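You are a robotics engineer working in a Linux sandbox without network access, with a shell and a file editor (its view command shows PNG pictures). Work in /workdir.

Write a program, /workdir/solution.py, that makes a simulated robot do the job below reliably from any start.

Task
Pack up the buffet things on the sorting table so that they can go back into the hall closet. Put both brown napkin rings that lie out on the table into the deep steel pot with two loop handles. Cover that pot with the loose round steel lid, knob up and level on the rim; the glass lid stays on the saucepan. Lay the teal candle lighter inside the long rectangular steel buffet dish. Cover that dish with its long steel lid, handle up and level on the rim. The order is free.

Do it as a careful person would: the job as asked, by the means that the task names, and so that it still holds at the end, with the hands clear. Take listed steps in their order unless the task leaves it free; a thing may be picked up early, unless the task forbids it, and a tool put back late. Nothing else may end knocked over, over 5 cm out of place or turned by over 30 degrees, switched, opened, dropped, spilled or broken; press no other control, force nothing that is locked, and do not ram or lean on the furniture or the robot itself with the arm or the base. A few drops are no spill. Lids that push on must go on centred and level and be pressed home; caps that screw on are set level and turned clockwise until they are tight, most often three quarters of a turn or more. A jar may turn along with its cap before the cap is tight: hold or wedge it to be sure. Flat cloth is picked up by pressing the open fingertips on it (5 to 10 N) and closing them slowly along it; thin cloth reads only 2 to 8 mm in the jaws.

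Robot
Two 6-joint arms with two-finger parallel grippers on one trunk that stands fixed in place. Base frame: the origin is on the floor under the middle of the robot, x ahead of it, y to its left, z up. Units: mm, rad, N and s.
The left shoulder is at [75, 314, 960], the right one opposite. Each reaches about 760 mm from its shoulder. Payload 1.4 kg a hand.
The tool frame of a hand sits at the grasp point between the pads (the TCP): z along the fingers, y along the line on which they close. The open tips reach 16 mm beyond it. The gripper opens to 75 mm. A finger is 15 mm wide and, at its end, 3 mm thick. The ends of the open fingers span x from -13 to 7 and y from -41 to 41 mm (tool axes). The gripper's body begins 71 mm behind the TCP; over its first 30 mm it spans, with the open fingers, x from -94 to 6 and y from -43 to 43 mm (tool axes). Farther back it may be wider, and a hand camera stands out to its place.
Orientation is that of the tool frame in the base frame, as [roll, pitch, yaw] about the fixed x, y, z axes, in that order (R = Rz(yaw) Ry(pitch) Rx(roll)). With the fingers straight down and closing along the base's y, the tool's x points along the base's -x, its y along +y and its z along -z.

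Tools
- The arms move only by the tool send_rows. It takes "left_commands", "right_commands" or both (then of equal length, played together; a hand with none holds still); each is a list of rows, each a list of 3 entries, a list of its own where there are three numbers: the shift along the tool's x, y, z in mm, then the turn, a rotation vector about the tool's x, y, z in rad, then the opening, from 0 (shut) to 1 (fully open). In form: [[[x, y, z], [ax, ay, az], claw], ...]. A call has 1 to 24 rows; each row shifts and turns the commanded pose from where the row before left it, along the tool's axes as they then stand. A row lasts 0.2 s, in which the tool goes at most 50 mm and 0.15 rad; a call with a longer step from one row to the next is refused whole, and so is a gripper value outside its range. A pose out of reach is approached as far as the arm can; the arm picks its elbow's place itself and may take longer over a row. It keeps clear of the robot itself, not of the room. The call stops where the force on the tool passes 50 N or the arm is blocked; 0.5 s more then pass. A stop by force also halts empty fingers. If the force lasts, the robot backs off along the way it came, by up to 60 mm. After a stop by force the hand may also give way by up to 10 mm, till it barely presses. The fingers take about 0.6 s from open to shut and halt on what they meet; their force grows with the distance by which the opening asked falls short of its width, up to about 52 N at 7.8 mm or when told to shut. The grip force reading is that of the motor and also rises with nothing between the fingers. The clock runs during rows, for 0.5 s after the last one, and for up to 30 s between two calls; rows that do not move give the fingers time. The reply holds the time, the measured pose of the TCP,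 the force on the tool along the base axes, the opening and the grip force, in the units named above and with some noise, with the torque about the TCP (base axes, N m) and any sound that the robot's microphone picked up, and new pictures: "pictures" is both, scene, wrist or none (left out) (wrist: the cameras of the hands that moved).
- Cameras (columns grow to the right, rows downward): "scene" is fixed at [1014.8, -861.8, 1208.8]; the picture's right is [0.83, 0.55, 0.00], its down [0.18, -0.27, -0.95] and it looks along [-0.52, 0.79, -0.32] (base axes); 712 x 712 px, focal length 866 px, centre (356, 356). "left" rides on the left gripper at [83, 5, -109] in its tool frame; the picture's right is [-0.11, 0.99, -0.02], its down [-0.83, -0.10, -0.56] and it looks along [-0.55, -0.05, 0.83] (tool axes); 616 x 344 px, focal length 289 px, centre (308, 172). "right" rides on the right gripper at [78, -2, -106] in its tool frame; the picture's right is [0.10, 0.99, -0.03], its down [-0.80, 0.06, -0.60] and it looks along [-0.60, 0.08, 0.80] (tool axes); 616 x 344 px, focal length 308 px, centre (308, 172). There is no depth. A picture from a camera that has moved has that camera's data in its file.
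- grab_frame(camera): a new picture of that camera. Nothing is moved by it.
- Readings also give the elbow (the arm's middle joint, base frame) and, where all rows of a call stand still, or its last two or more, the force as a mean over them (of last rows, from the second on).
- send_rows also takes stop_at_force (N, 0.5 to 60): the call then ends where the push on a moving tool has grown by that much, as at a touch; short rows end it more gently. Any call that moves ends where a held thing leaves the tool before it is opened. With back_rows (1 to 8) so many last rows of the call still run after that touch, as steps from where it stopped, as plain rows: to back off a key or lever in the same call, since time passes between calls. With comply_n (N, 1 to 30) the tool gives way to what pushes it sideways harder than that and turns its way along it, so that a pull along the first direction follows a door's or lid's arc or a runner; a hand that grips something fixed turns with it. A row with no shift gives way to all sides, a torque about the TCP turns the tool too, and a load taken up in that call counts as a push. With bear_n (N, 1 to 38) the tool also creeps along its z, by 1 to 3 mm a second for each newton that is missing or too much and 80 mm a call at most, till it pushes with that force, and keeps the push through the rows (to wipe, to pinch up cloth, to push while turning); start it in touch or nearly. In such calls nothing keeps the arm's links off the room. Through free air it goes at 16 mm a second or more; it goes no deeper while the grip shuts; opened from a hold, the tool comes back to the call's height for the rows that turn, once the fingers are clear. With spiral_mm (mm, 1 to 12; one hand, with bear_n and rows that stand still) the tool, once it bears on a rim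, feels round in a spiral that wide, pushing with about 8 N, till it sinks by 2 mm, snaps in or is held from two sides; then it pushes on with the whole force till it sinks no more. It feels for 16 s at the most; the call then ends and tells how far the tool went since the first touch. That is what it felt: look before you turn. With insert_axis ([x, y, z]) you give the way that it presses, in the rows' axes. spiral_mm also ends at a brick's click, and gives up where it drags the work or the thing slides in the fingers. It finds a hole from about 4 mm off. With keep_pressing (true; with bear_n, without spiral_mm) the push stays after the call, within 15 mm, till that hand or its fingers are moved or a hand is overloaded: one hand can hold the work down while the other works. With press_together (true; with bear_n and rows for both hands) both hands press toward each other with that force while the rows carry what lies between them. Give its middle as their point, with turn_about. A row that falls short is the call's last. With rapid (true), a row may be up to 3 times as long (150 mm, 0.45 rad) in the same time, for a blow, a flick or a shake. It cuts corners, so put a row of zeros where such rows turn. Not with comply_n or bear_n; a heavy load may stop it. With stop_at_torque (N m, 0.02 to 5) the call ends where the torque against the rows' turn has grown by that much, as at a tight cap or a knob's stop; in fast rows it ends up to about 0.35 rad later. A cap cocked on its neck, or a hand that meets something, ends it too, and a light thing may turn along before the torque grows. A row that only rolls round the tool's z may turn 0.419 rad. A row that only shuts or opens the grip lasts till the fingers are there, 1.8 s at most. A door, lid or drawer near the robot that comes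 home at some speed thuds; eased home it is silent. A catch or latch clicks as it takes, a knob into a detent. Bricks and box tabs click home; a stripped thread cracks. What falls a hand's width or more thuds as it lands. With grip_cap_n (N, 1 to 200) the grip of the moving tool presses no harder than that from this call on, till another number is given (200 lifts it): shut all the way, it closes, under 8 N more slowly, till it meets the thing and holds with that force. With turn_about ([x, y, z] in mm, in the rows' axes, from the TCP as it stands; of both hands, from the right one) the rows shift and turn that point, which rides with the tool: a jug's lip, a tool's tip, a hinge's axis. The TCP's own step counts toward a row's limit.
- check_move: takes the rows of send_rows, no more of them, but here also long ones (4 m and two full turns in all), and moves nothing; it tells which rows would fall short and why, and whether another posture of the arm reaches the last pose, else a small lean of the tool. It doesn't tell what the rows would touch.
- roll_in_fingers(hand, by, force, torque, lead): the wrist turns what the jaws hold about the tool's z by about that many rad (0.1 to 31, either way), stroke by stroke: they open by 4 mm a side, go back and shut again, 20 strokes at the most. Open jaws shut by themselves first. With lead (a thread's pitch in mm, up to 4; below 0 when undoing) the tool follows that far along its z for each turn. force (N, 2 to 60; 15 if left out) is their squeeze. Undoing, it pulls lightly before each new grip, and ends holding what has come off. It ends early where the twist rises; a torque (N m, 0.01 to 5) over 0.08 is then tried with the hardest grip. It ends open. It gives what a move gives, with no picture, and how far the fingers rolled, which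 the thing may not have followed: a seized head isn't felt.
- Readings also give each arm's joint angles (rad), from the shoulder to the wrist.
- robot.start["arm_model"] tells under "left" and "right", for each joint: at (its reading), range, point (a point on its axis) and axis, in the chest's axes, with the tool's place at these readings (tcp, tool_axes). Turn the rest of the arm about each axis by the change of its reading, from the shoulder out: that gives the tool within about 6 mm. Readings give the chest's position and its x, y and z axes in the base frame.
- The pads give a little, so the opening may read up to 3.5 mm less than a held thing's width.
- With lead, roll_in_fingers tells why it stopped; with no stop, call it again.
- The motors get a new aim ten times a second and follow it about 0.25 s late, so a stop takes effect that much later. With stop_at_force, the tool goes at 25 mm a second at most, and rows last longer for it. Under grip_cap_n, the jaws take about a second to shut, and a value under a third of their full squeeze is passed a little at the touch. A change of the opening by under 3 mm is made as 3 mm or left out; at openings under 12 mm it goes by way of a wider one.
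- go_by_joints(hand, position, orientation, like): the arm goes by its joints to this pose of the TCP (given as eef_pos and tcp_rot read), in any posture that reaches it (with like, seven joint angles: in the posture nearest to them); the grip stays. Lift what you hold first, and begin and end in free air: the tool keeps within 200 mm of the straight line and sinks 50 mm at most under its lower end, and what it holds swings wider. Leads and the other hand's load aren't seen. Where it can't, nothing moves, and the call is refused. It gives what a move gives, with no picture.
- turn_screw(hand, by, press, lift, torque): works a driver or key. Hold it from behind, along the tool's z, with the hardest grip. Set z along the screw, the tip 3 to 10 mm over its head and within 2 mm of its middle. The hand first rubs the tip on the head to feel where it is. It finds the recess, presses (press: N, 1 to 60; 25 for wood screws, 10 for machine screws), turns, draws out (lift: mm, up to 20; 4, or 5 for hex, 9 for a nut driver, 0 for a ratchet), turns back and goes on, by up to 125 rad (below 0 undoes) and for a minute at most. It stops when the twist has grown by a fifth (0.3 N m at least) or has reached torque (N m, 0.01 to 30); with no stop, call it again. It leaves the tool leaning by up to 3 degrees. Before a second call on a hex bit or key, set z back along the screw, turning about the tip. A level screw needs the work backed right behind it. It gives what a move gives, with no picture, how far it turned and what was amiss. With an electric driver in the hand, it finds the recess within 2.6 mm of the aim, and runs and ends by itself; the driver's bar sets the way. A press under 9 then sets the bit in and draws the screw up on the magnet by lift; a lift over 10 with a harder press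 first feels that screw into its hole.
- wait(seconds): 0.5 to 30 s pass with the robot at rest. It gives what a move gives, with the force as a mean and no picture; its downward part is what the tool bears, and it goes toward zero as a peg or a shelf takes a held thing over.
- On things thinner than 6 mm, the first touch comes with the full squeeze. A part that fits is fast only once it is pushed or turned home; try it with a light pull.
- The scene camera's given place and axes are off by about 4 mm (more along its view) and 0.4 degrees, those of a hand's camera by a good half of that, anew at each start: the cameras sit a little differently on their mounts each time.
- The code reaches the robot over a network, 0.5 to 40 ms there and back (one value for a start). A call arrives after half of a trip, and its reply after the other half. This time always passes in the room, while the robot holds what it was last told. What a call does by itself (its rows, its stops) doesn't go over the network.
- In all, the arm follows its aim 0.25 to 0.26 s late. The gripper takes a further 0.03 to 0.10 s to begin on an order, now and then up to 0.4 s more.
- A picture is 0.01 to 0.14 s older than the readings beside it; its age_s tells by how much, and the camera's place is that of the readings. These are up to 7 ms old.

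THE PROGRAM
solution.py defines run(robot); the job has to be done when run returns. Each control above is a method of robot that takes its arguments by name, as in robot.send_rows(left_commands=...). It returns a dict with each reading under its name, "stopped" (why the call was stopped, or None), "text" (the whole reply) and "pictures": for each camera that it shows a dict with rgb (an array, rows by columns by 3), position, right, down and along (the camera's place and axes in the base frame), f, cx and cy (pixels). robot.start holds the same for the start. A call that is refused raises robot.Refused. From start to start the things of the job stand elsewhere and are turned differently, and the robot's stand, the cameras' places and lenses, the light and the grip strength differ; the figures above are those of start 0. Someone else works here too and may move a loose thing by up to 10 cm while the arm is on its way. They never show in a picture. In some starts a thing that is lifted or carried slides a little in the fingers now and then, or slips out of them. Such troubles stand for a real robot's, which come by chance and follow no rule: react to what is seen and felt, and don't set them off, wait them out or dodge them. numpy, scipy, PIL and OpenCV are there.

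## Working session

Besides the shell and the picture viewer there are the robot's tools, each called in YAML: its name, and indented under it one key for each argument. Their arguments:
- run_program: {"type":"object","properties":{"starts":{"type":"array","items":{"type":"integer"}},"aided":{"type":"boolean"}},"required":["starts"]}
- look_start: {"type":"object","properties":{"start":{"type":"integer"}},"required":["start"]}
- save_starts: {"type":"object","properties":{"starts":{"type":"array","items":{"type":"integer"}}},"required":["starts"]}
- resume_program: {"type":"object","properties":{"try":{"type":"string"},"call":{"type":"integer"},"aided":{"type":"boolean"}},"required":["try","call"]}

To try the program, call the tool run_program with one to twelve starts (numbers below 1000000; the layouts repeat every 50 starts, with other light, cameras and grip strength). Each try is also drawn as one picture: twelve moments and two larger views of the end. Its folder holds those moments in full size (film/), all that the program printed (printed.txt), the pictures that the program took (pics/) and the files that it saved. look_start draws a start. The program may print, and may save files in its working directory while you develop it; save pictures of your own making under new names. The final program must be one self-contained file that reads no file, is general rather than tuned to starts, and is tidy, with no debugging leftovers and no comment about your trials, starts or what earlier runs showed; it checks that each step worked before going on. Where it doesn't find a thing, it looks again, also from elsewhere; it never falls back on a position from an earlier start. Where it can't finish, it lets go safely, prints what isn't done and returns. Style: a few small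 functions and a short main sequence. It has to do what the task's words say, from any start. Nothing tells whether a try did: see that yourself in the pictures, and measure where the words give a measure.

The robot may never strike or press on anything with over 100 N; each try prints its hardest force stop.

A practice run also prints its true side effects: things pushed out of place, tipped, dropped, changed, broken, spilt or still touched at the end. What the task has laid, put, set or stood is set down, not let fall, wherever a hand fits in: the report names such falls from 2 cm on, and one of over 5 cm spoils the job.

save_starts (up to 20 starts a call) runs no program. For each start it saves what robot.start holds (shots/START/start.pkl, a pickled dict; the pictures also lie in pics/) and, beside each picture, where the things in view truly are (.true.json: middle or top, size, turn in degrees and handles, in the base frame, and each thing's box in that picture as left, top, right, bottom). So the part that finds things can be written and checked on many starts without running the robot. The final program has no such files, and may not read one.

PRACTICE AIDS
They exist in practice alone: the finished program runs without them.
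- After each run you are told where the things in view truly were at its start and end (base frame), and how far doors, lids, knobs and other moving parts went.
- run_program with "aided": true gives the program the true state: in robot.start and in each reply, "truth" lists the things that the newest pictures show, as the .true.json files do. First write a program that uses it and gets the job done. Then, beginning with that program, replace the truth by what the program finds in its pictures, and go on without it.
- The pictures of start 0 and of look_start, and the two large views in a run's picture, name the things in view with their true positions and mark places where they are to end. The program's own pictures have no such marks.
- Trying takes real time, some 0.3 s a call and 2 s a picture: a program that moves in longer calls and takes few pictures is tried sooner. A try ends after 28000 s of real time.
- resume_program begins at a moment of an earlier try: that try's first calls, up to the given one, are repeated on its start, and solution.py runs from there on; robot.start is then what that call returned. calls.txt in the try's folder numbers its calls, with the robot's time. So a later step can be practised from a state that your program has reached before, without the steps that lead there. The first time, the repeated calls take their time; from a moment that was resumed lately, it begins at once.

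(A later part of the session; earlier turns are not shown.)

View /workdir/dev/m1.png

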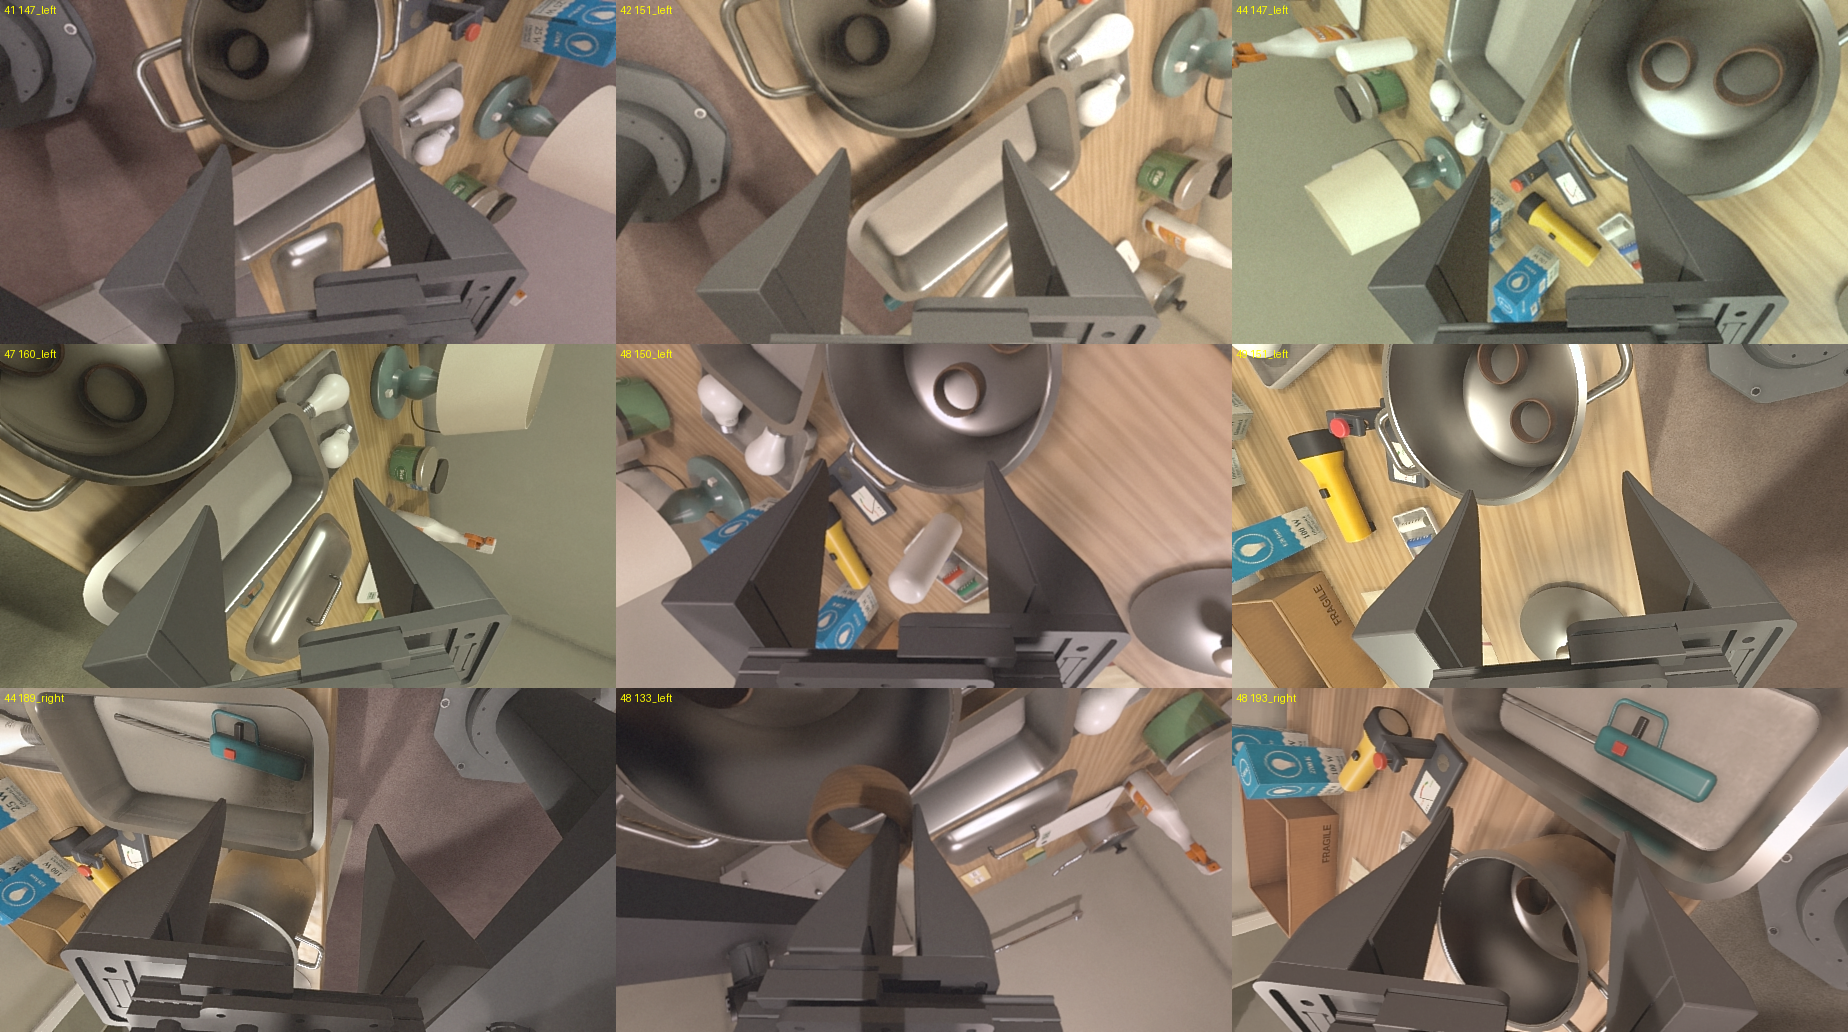

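View /workdir/dev/m2.png

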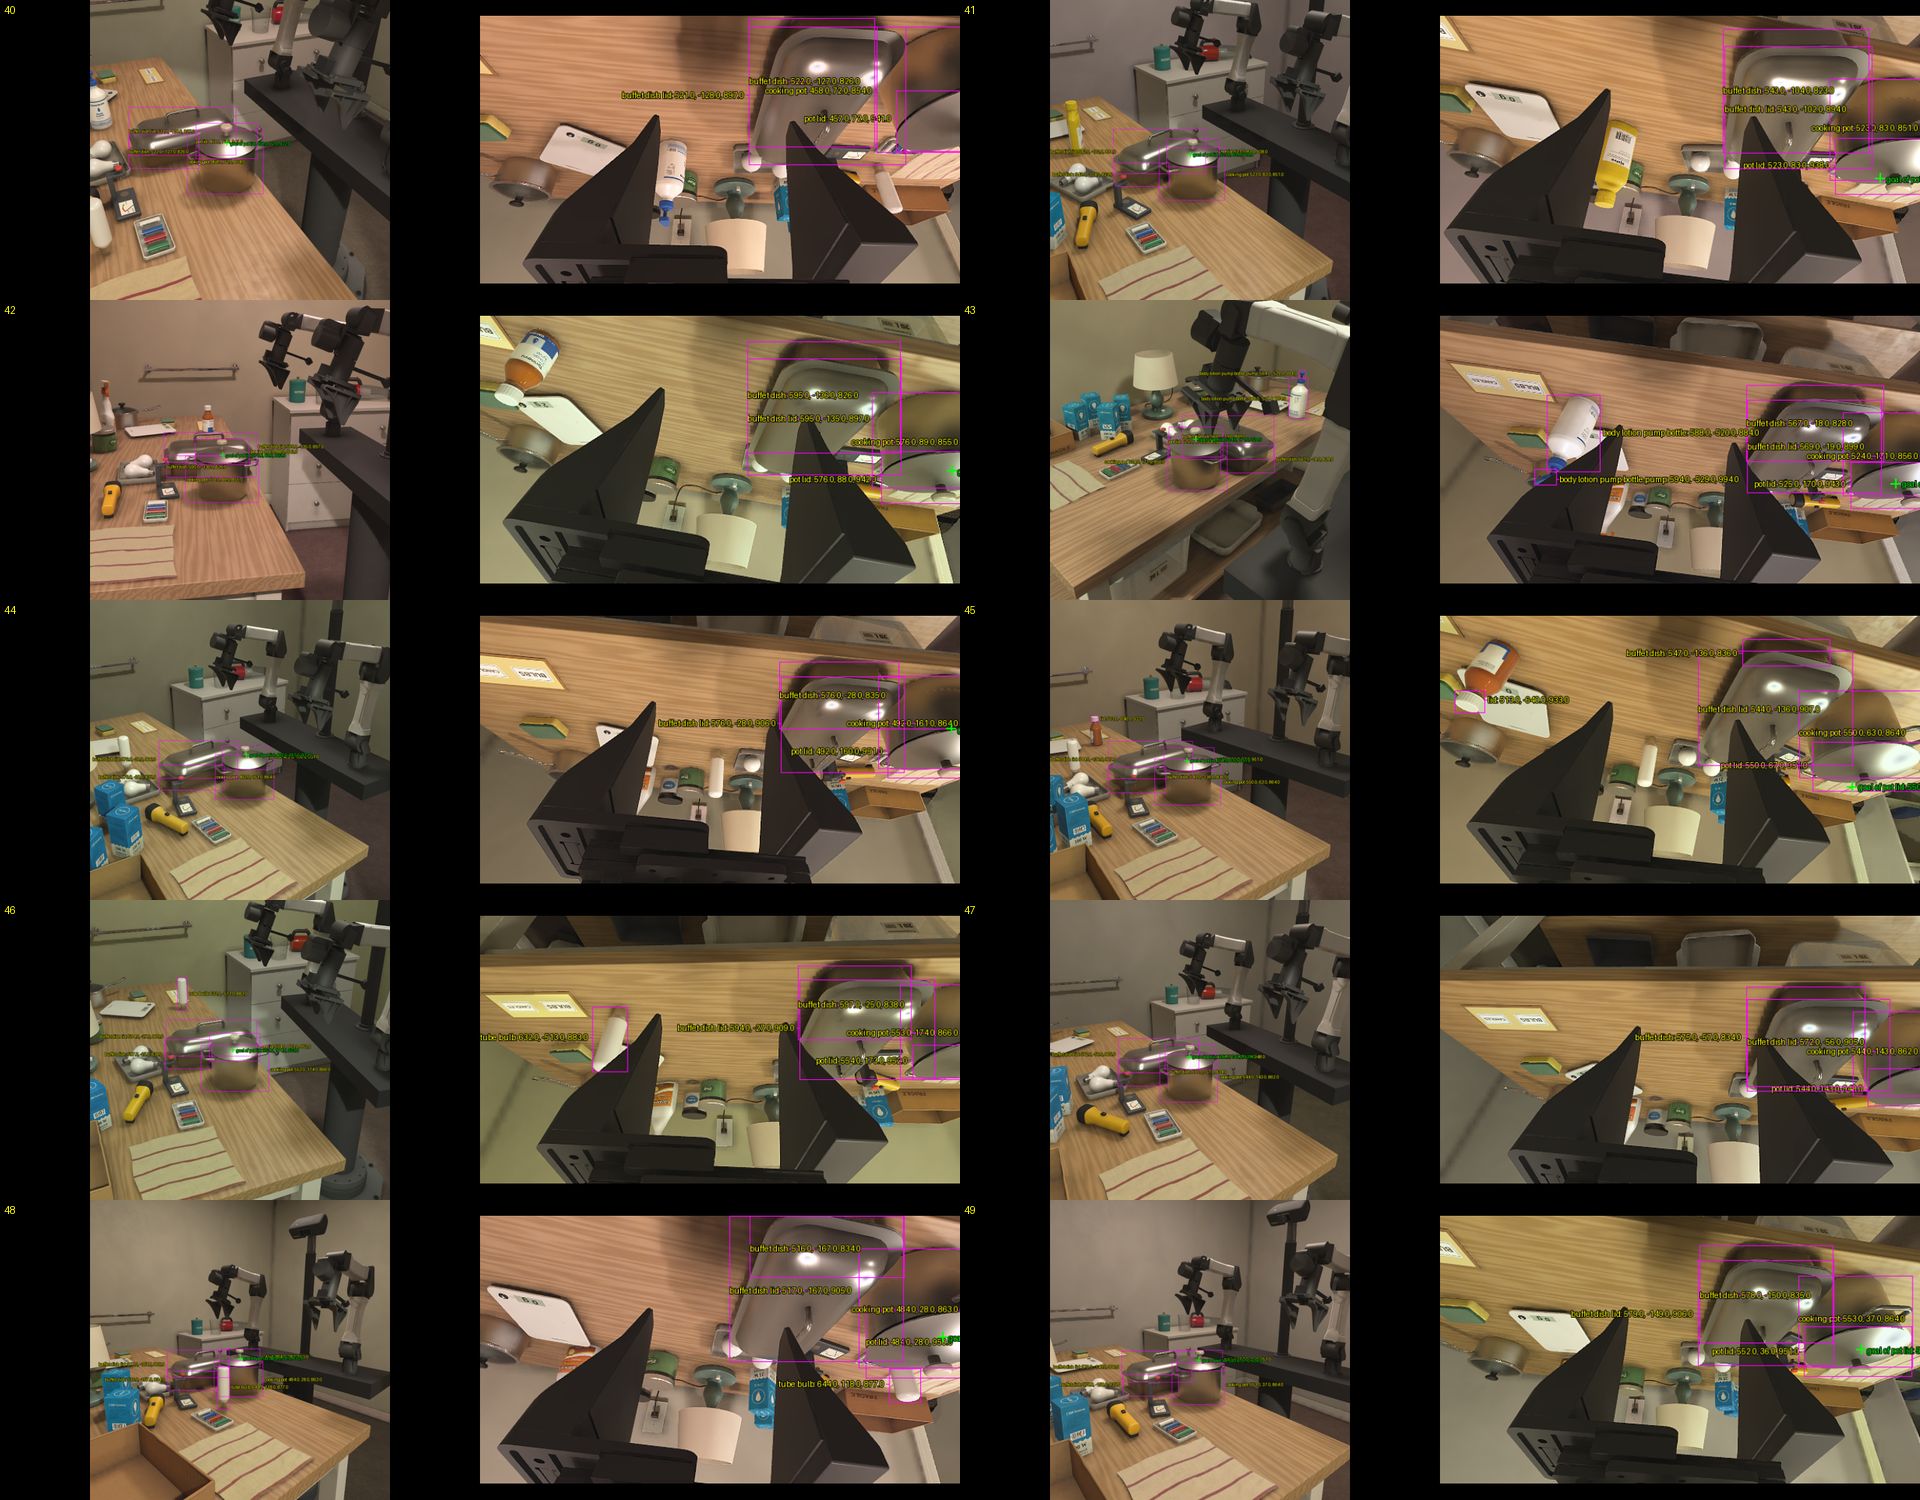

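```bash
cd /workdir && for s in 41 42; do echo $s L $(ls runs/024_start$s/pics | grep 'left.png' | sed 's/_left.png//' | awk '$1>80'); echo $s R $(ls runs/024_start$s/pics | grep 'right.png' | sed 's/_right.png//' | awk '$1>80'); done; for s in 43 44 47; do echo $s R $(ls runs/024_start$s/pics | grep 'right.png' | sed 's/_right.png//' | awk '$1>140'); done; grep -n "not between the fingers" -B22 -A6 solution.py | sed -n 1,80p
```

```text
41 L 081 085 104 108 111 115 119 123 127 131 147 161 173 177 203 222 234 239 243 261 264 268 272 276 280 284 288 305 313
41 R 082 086 116 128 132 151 156 160 164 168 172 176 191 195 198 202 206 214 217 221 225 229 233 238 242 257 269 281 285 289 309
42 L 083 087 091 109 112 115 119 123 127 131 135 151 164 176 180 207 219 223 227 244 247 251 255 259 263 267 271 287 295
42 R 088 092 120 132 136 155 159 163 167 171 175 179 194 198 202 206 210 214 218 222 226 240 252 264 268 272 291
43 R 149 152 156 160 169 172 175 179 183 187 191 195 210 214 217 221 225 229 233 237 241 255 268 280 284 288 307
44 R 151 154 158 162 166 170 174 189 192 195 200 204 209 222 225 230 234 239 243 248 252 267 279 291 295 299 318
47 R 145 164 167 171 175 179 190 193 197 201 205 216 218 222 226 230 234 238 253 256 259 263 267 273 283 287 291 295 301 312 314 318 322 326 330 334 338 353 365 377 381 385 403
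856-        self.lead, self.lift = dict.fromkeys(SIDE, 0), dict.fromkeys(SIDE, 0)
857-        self.open_views = {hand: self.picture(hand) for hand in SIDE}
858-        self.taken_from, self.left_at = None, {}
859-        self.surveys, self.least_fit = 0, FAINT
860-
861-    def send(self, hand, aims):
862-        """Commands these joint angles, a row for each; raises at a stop or if the load is gone."""
863-        poses = forward(hand, np.array([self.aim[hand], *aims]))
864-        rows = [[row[:3], row[3:], self.claw[hand] / OPEN] for row in between(poses[:-1], poses[1:]).tolist()]
865-        for first in range(0, len(rows), 24):
866-            try:
867-                reply = self.robot.send_rows(**{hand + "_commands": rows[first:first + 24]})
868-            except self.robot.Refused as refusal:
869-                raise Mishap(refusal) from refusal
870-            self.world.read(reply)
871-            self.aim[hand] = aims[first:first + 24][-1]
872-            if reply["stopped"] or "out of reach" in reply["text"]:
873-                self.aim[hand], self.lead[hand], self.lift[hand] = self.world.joints[hand], 0, 0
874-            for name in self.world.known(hand):
875-                if self.world.opening[hand] < 2 or "left the tool" in (reply["stopped"] or ""):
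876-                    self.left_at[name] = self.world.pose(name)
877-                    self.world.lost.add(name)
878:                    raise Mishap(f"the {name} is not between the fingers")
879-            if reply["stopped"]:
880-                raise Mishap(reply["stopped"])
881-
882-    def follow(self, hand, way, stride):
883-        """Goes through true postures by stride mm a row; the aim makes up for friction and load."""
884-        start = self.world.posture(hand)
```

```bash
cd /workdir && python - <<'E'
from PIL import Image, ImageDraw
def sheet(L,out):
    M=Image.new('RGB',(616*3,344*((len(L)+2)//3)))
    for i,(s,n) in enumerate(L):
        im=Image.open(f'runs/024_start{s}/pics/{n}.png').convert('RGB').point(lambda v:int(255*(v/255)**0.7))
        ImageDraw.Draw(im).text((4,4),f'{s} {n}',fill=(255,255,0)); M.paste(im,(i%3*616,i//3*344))
    M.save(out)
sheet([(41,'104_left'),(41,'131_left'),(41,'261_left'),(42,'109_left'),(42,'135_left'),(42,'244_left')],'dev/m1.png')
sheet([(43,'152_right'),(43,'160_right'),(43,'175_right'),(44,'204_right'),(44,'209_right'),(44,'225_right'),(47,'179_right'),(47,'190_right'),(47,'216_right'),(47,'273_right'),(47,'283_right'),(47,'312_right')],'dev/m2.png')
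E
```

```text
(no output)
```

View /workdir/dev/m1.png

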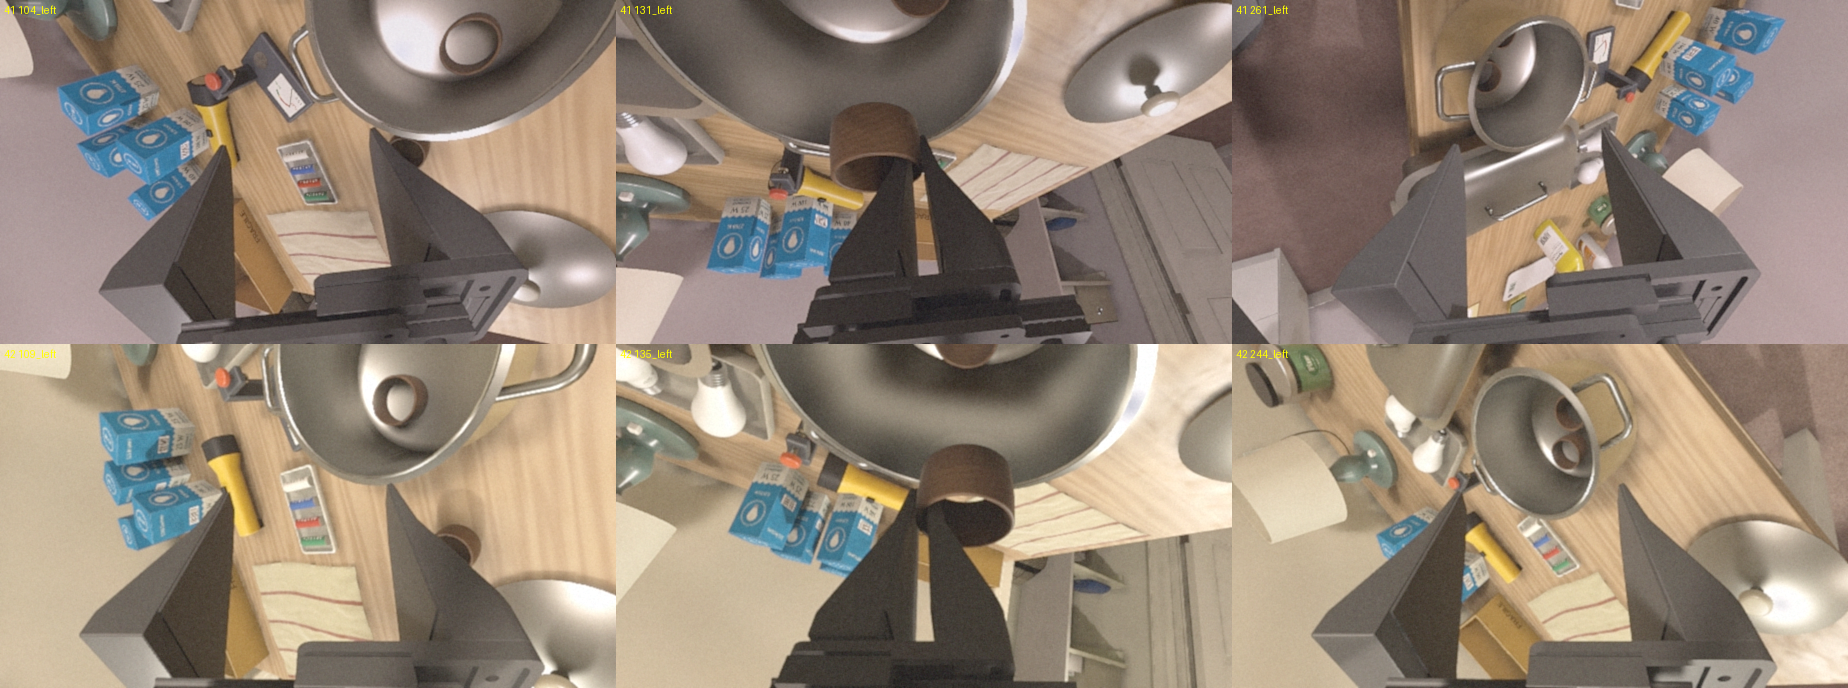

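View /workdir/dev/m2.png

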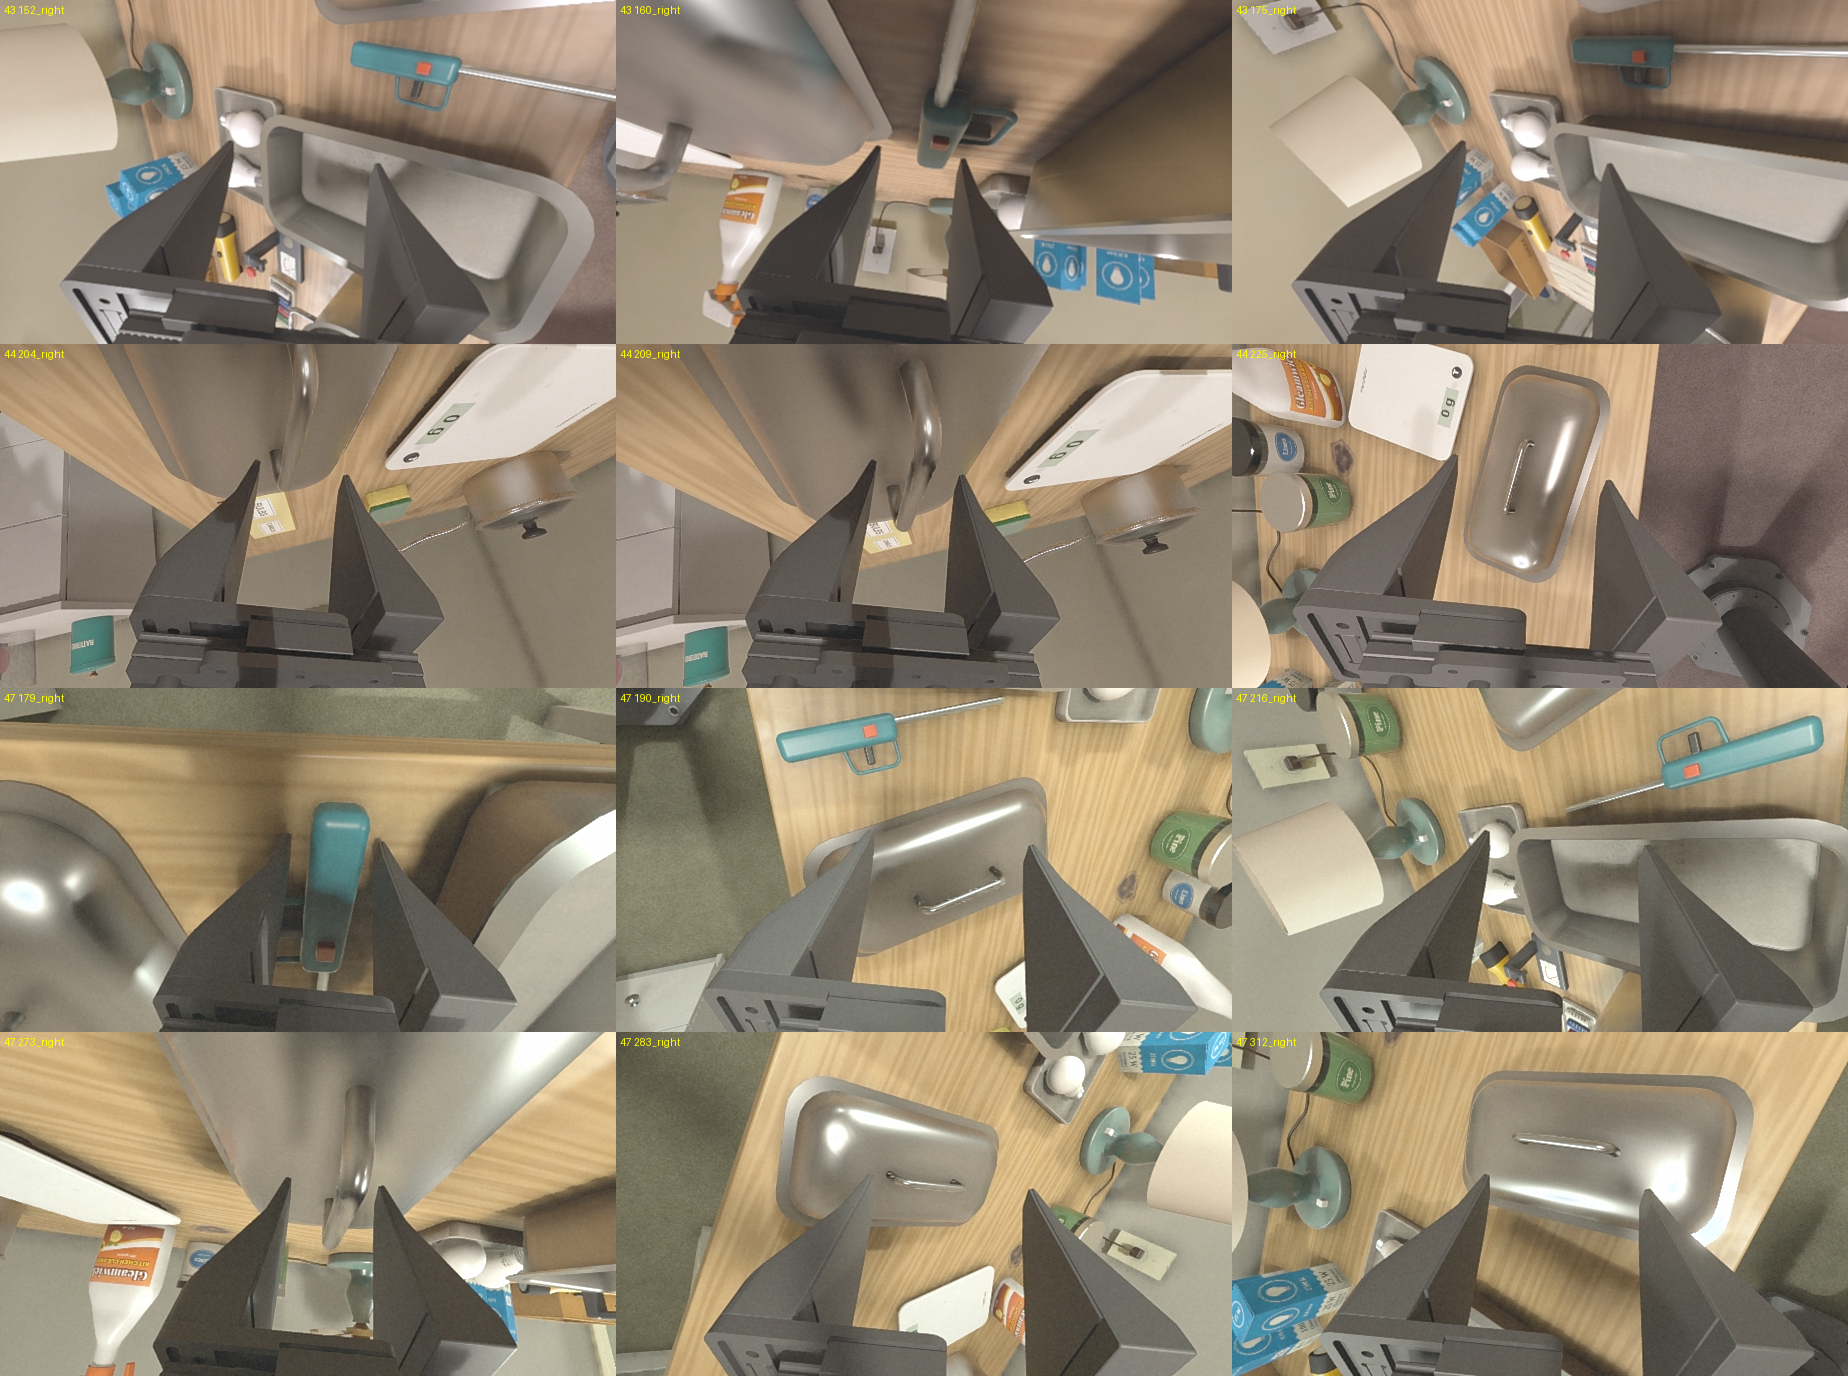

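```bash
cd /workdir && for s in 40 44 49; do cmp solution.py runs/024_start$s/solution.py && echo same; done; grep -n "#" solution.py | cut -c1-150; grep -n -i "start \|starts\|trial\|earlier\|open(\|load(\|print(\|import " solution.py | cut -c1-150; python -m pyflakes solution.py 2>&1 | head -3
```

```text
same
same
same
22:# ---------------------------------------------------------------- geometry
75:# ---------------------------------------------------------------- the robot's build
82:STIFFNESS = np.array([80, 80, 80, 10, 10, 10])  # N m per rad
142:# ---------------------------------------------------------------- the things' shapes
169:    edges: np.ndarray   # see loop and rod
170:    face: np.ndarray    # points that show its colour
172:    solids: list        # (x, y, a, b, inner r, outer r, bottom, top): upright walls round rectangles
175:    covered: np.ndarray = None  # the edges of a container that can't be mistaken for those of its lid
240:# ---------------------------------------------------------------- matching shapes in a picture
379:# ---------------------------------------------------------------- what the robot believes
389:FAINT, SURE, PLAIN = 0.36, 0.45, 0.56     # grades of how well a thing shows
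400:    seeming: np.ndarray     # its pose in the camera's frame
418:        self.things = {}    # name: (the table, hand or thing that carries it, pose on that)
642:# ---------------------------------------------------------------- planning
660:    width: float        # between the pads
661:    opening: float      # of the fingers as they come down
662:    tools: callable     # turns choices from -1 to 1 into poses of the tool on the thing
668:    weight: float       # in N, roughly
669:    level: float        # the height in its container at which it comes to rest
670:    seats: callable     # turns choices from -1 to 1 into poses of the thing on that level
671:    grips: list         # the best first
690:    LIGHTER: Handling(     # by its body, its wand or the ends of its trigger guard
709:DESCENT = (0, 1), (30, 0.5)     # heights over a goal at which the hand needs room, and how much they count
710:UNSAFE = 80     # a plan that costs more would run into something
836:# ---------------------------------------------------------------- acting
953:# ---------------------------------------------------------------- the job
1218:    undone += [lid for lid in LIDS if lid not in undone and not put_away(worker, lid)]  # do they still sit well?
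7:import contextlib
8:import copy
9:import functools
10:import itertools
11:from dataclasses import dataclass
13:import cv2
14:import numpy as np
15:from numpy.linalg import inv, norm
16:from scipy.spatial.transform import Rotation
373:            for start in [best[1], *poses[self.candidates(shape, edges, poses, 3)]]:
564:        trials = []
572:            trials.append((sum(max(fit, SURE) for fit in fits.values()) - 0.01 * looseness, fits, twin))
575:        _, fits, twin = max(trials, key=lambda trial: trial[0])
799:                pose = forward(hand, start + (goal - start) * (share + 0.35 * along[:, None]).clip(0, 1))
844:        print(f"{step}: {trouble}")
884:        start = self.world.posture(hand)
1220:    print("Not done: " + ", ".join(undone) if undone else "All packed.")
python3.13: No module named pyflakes
```

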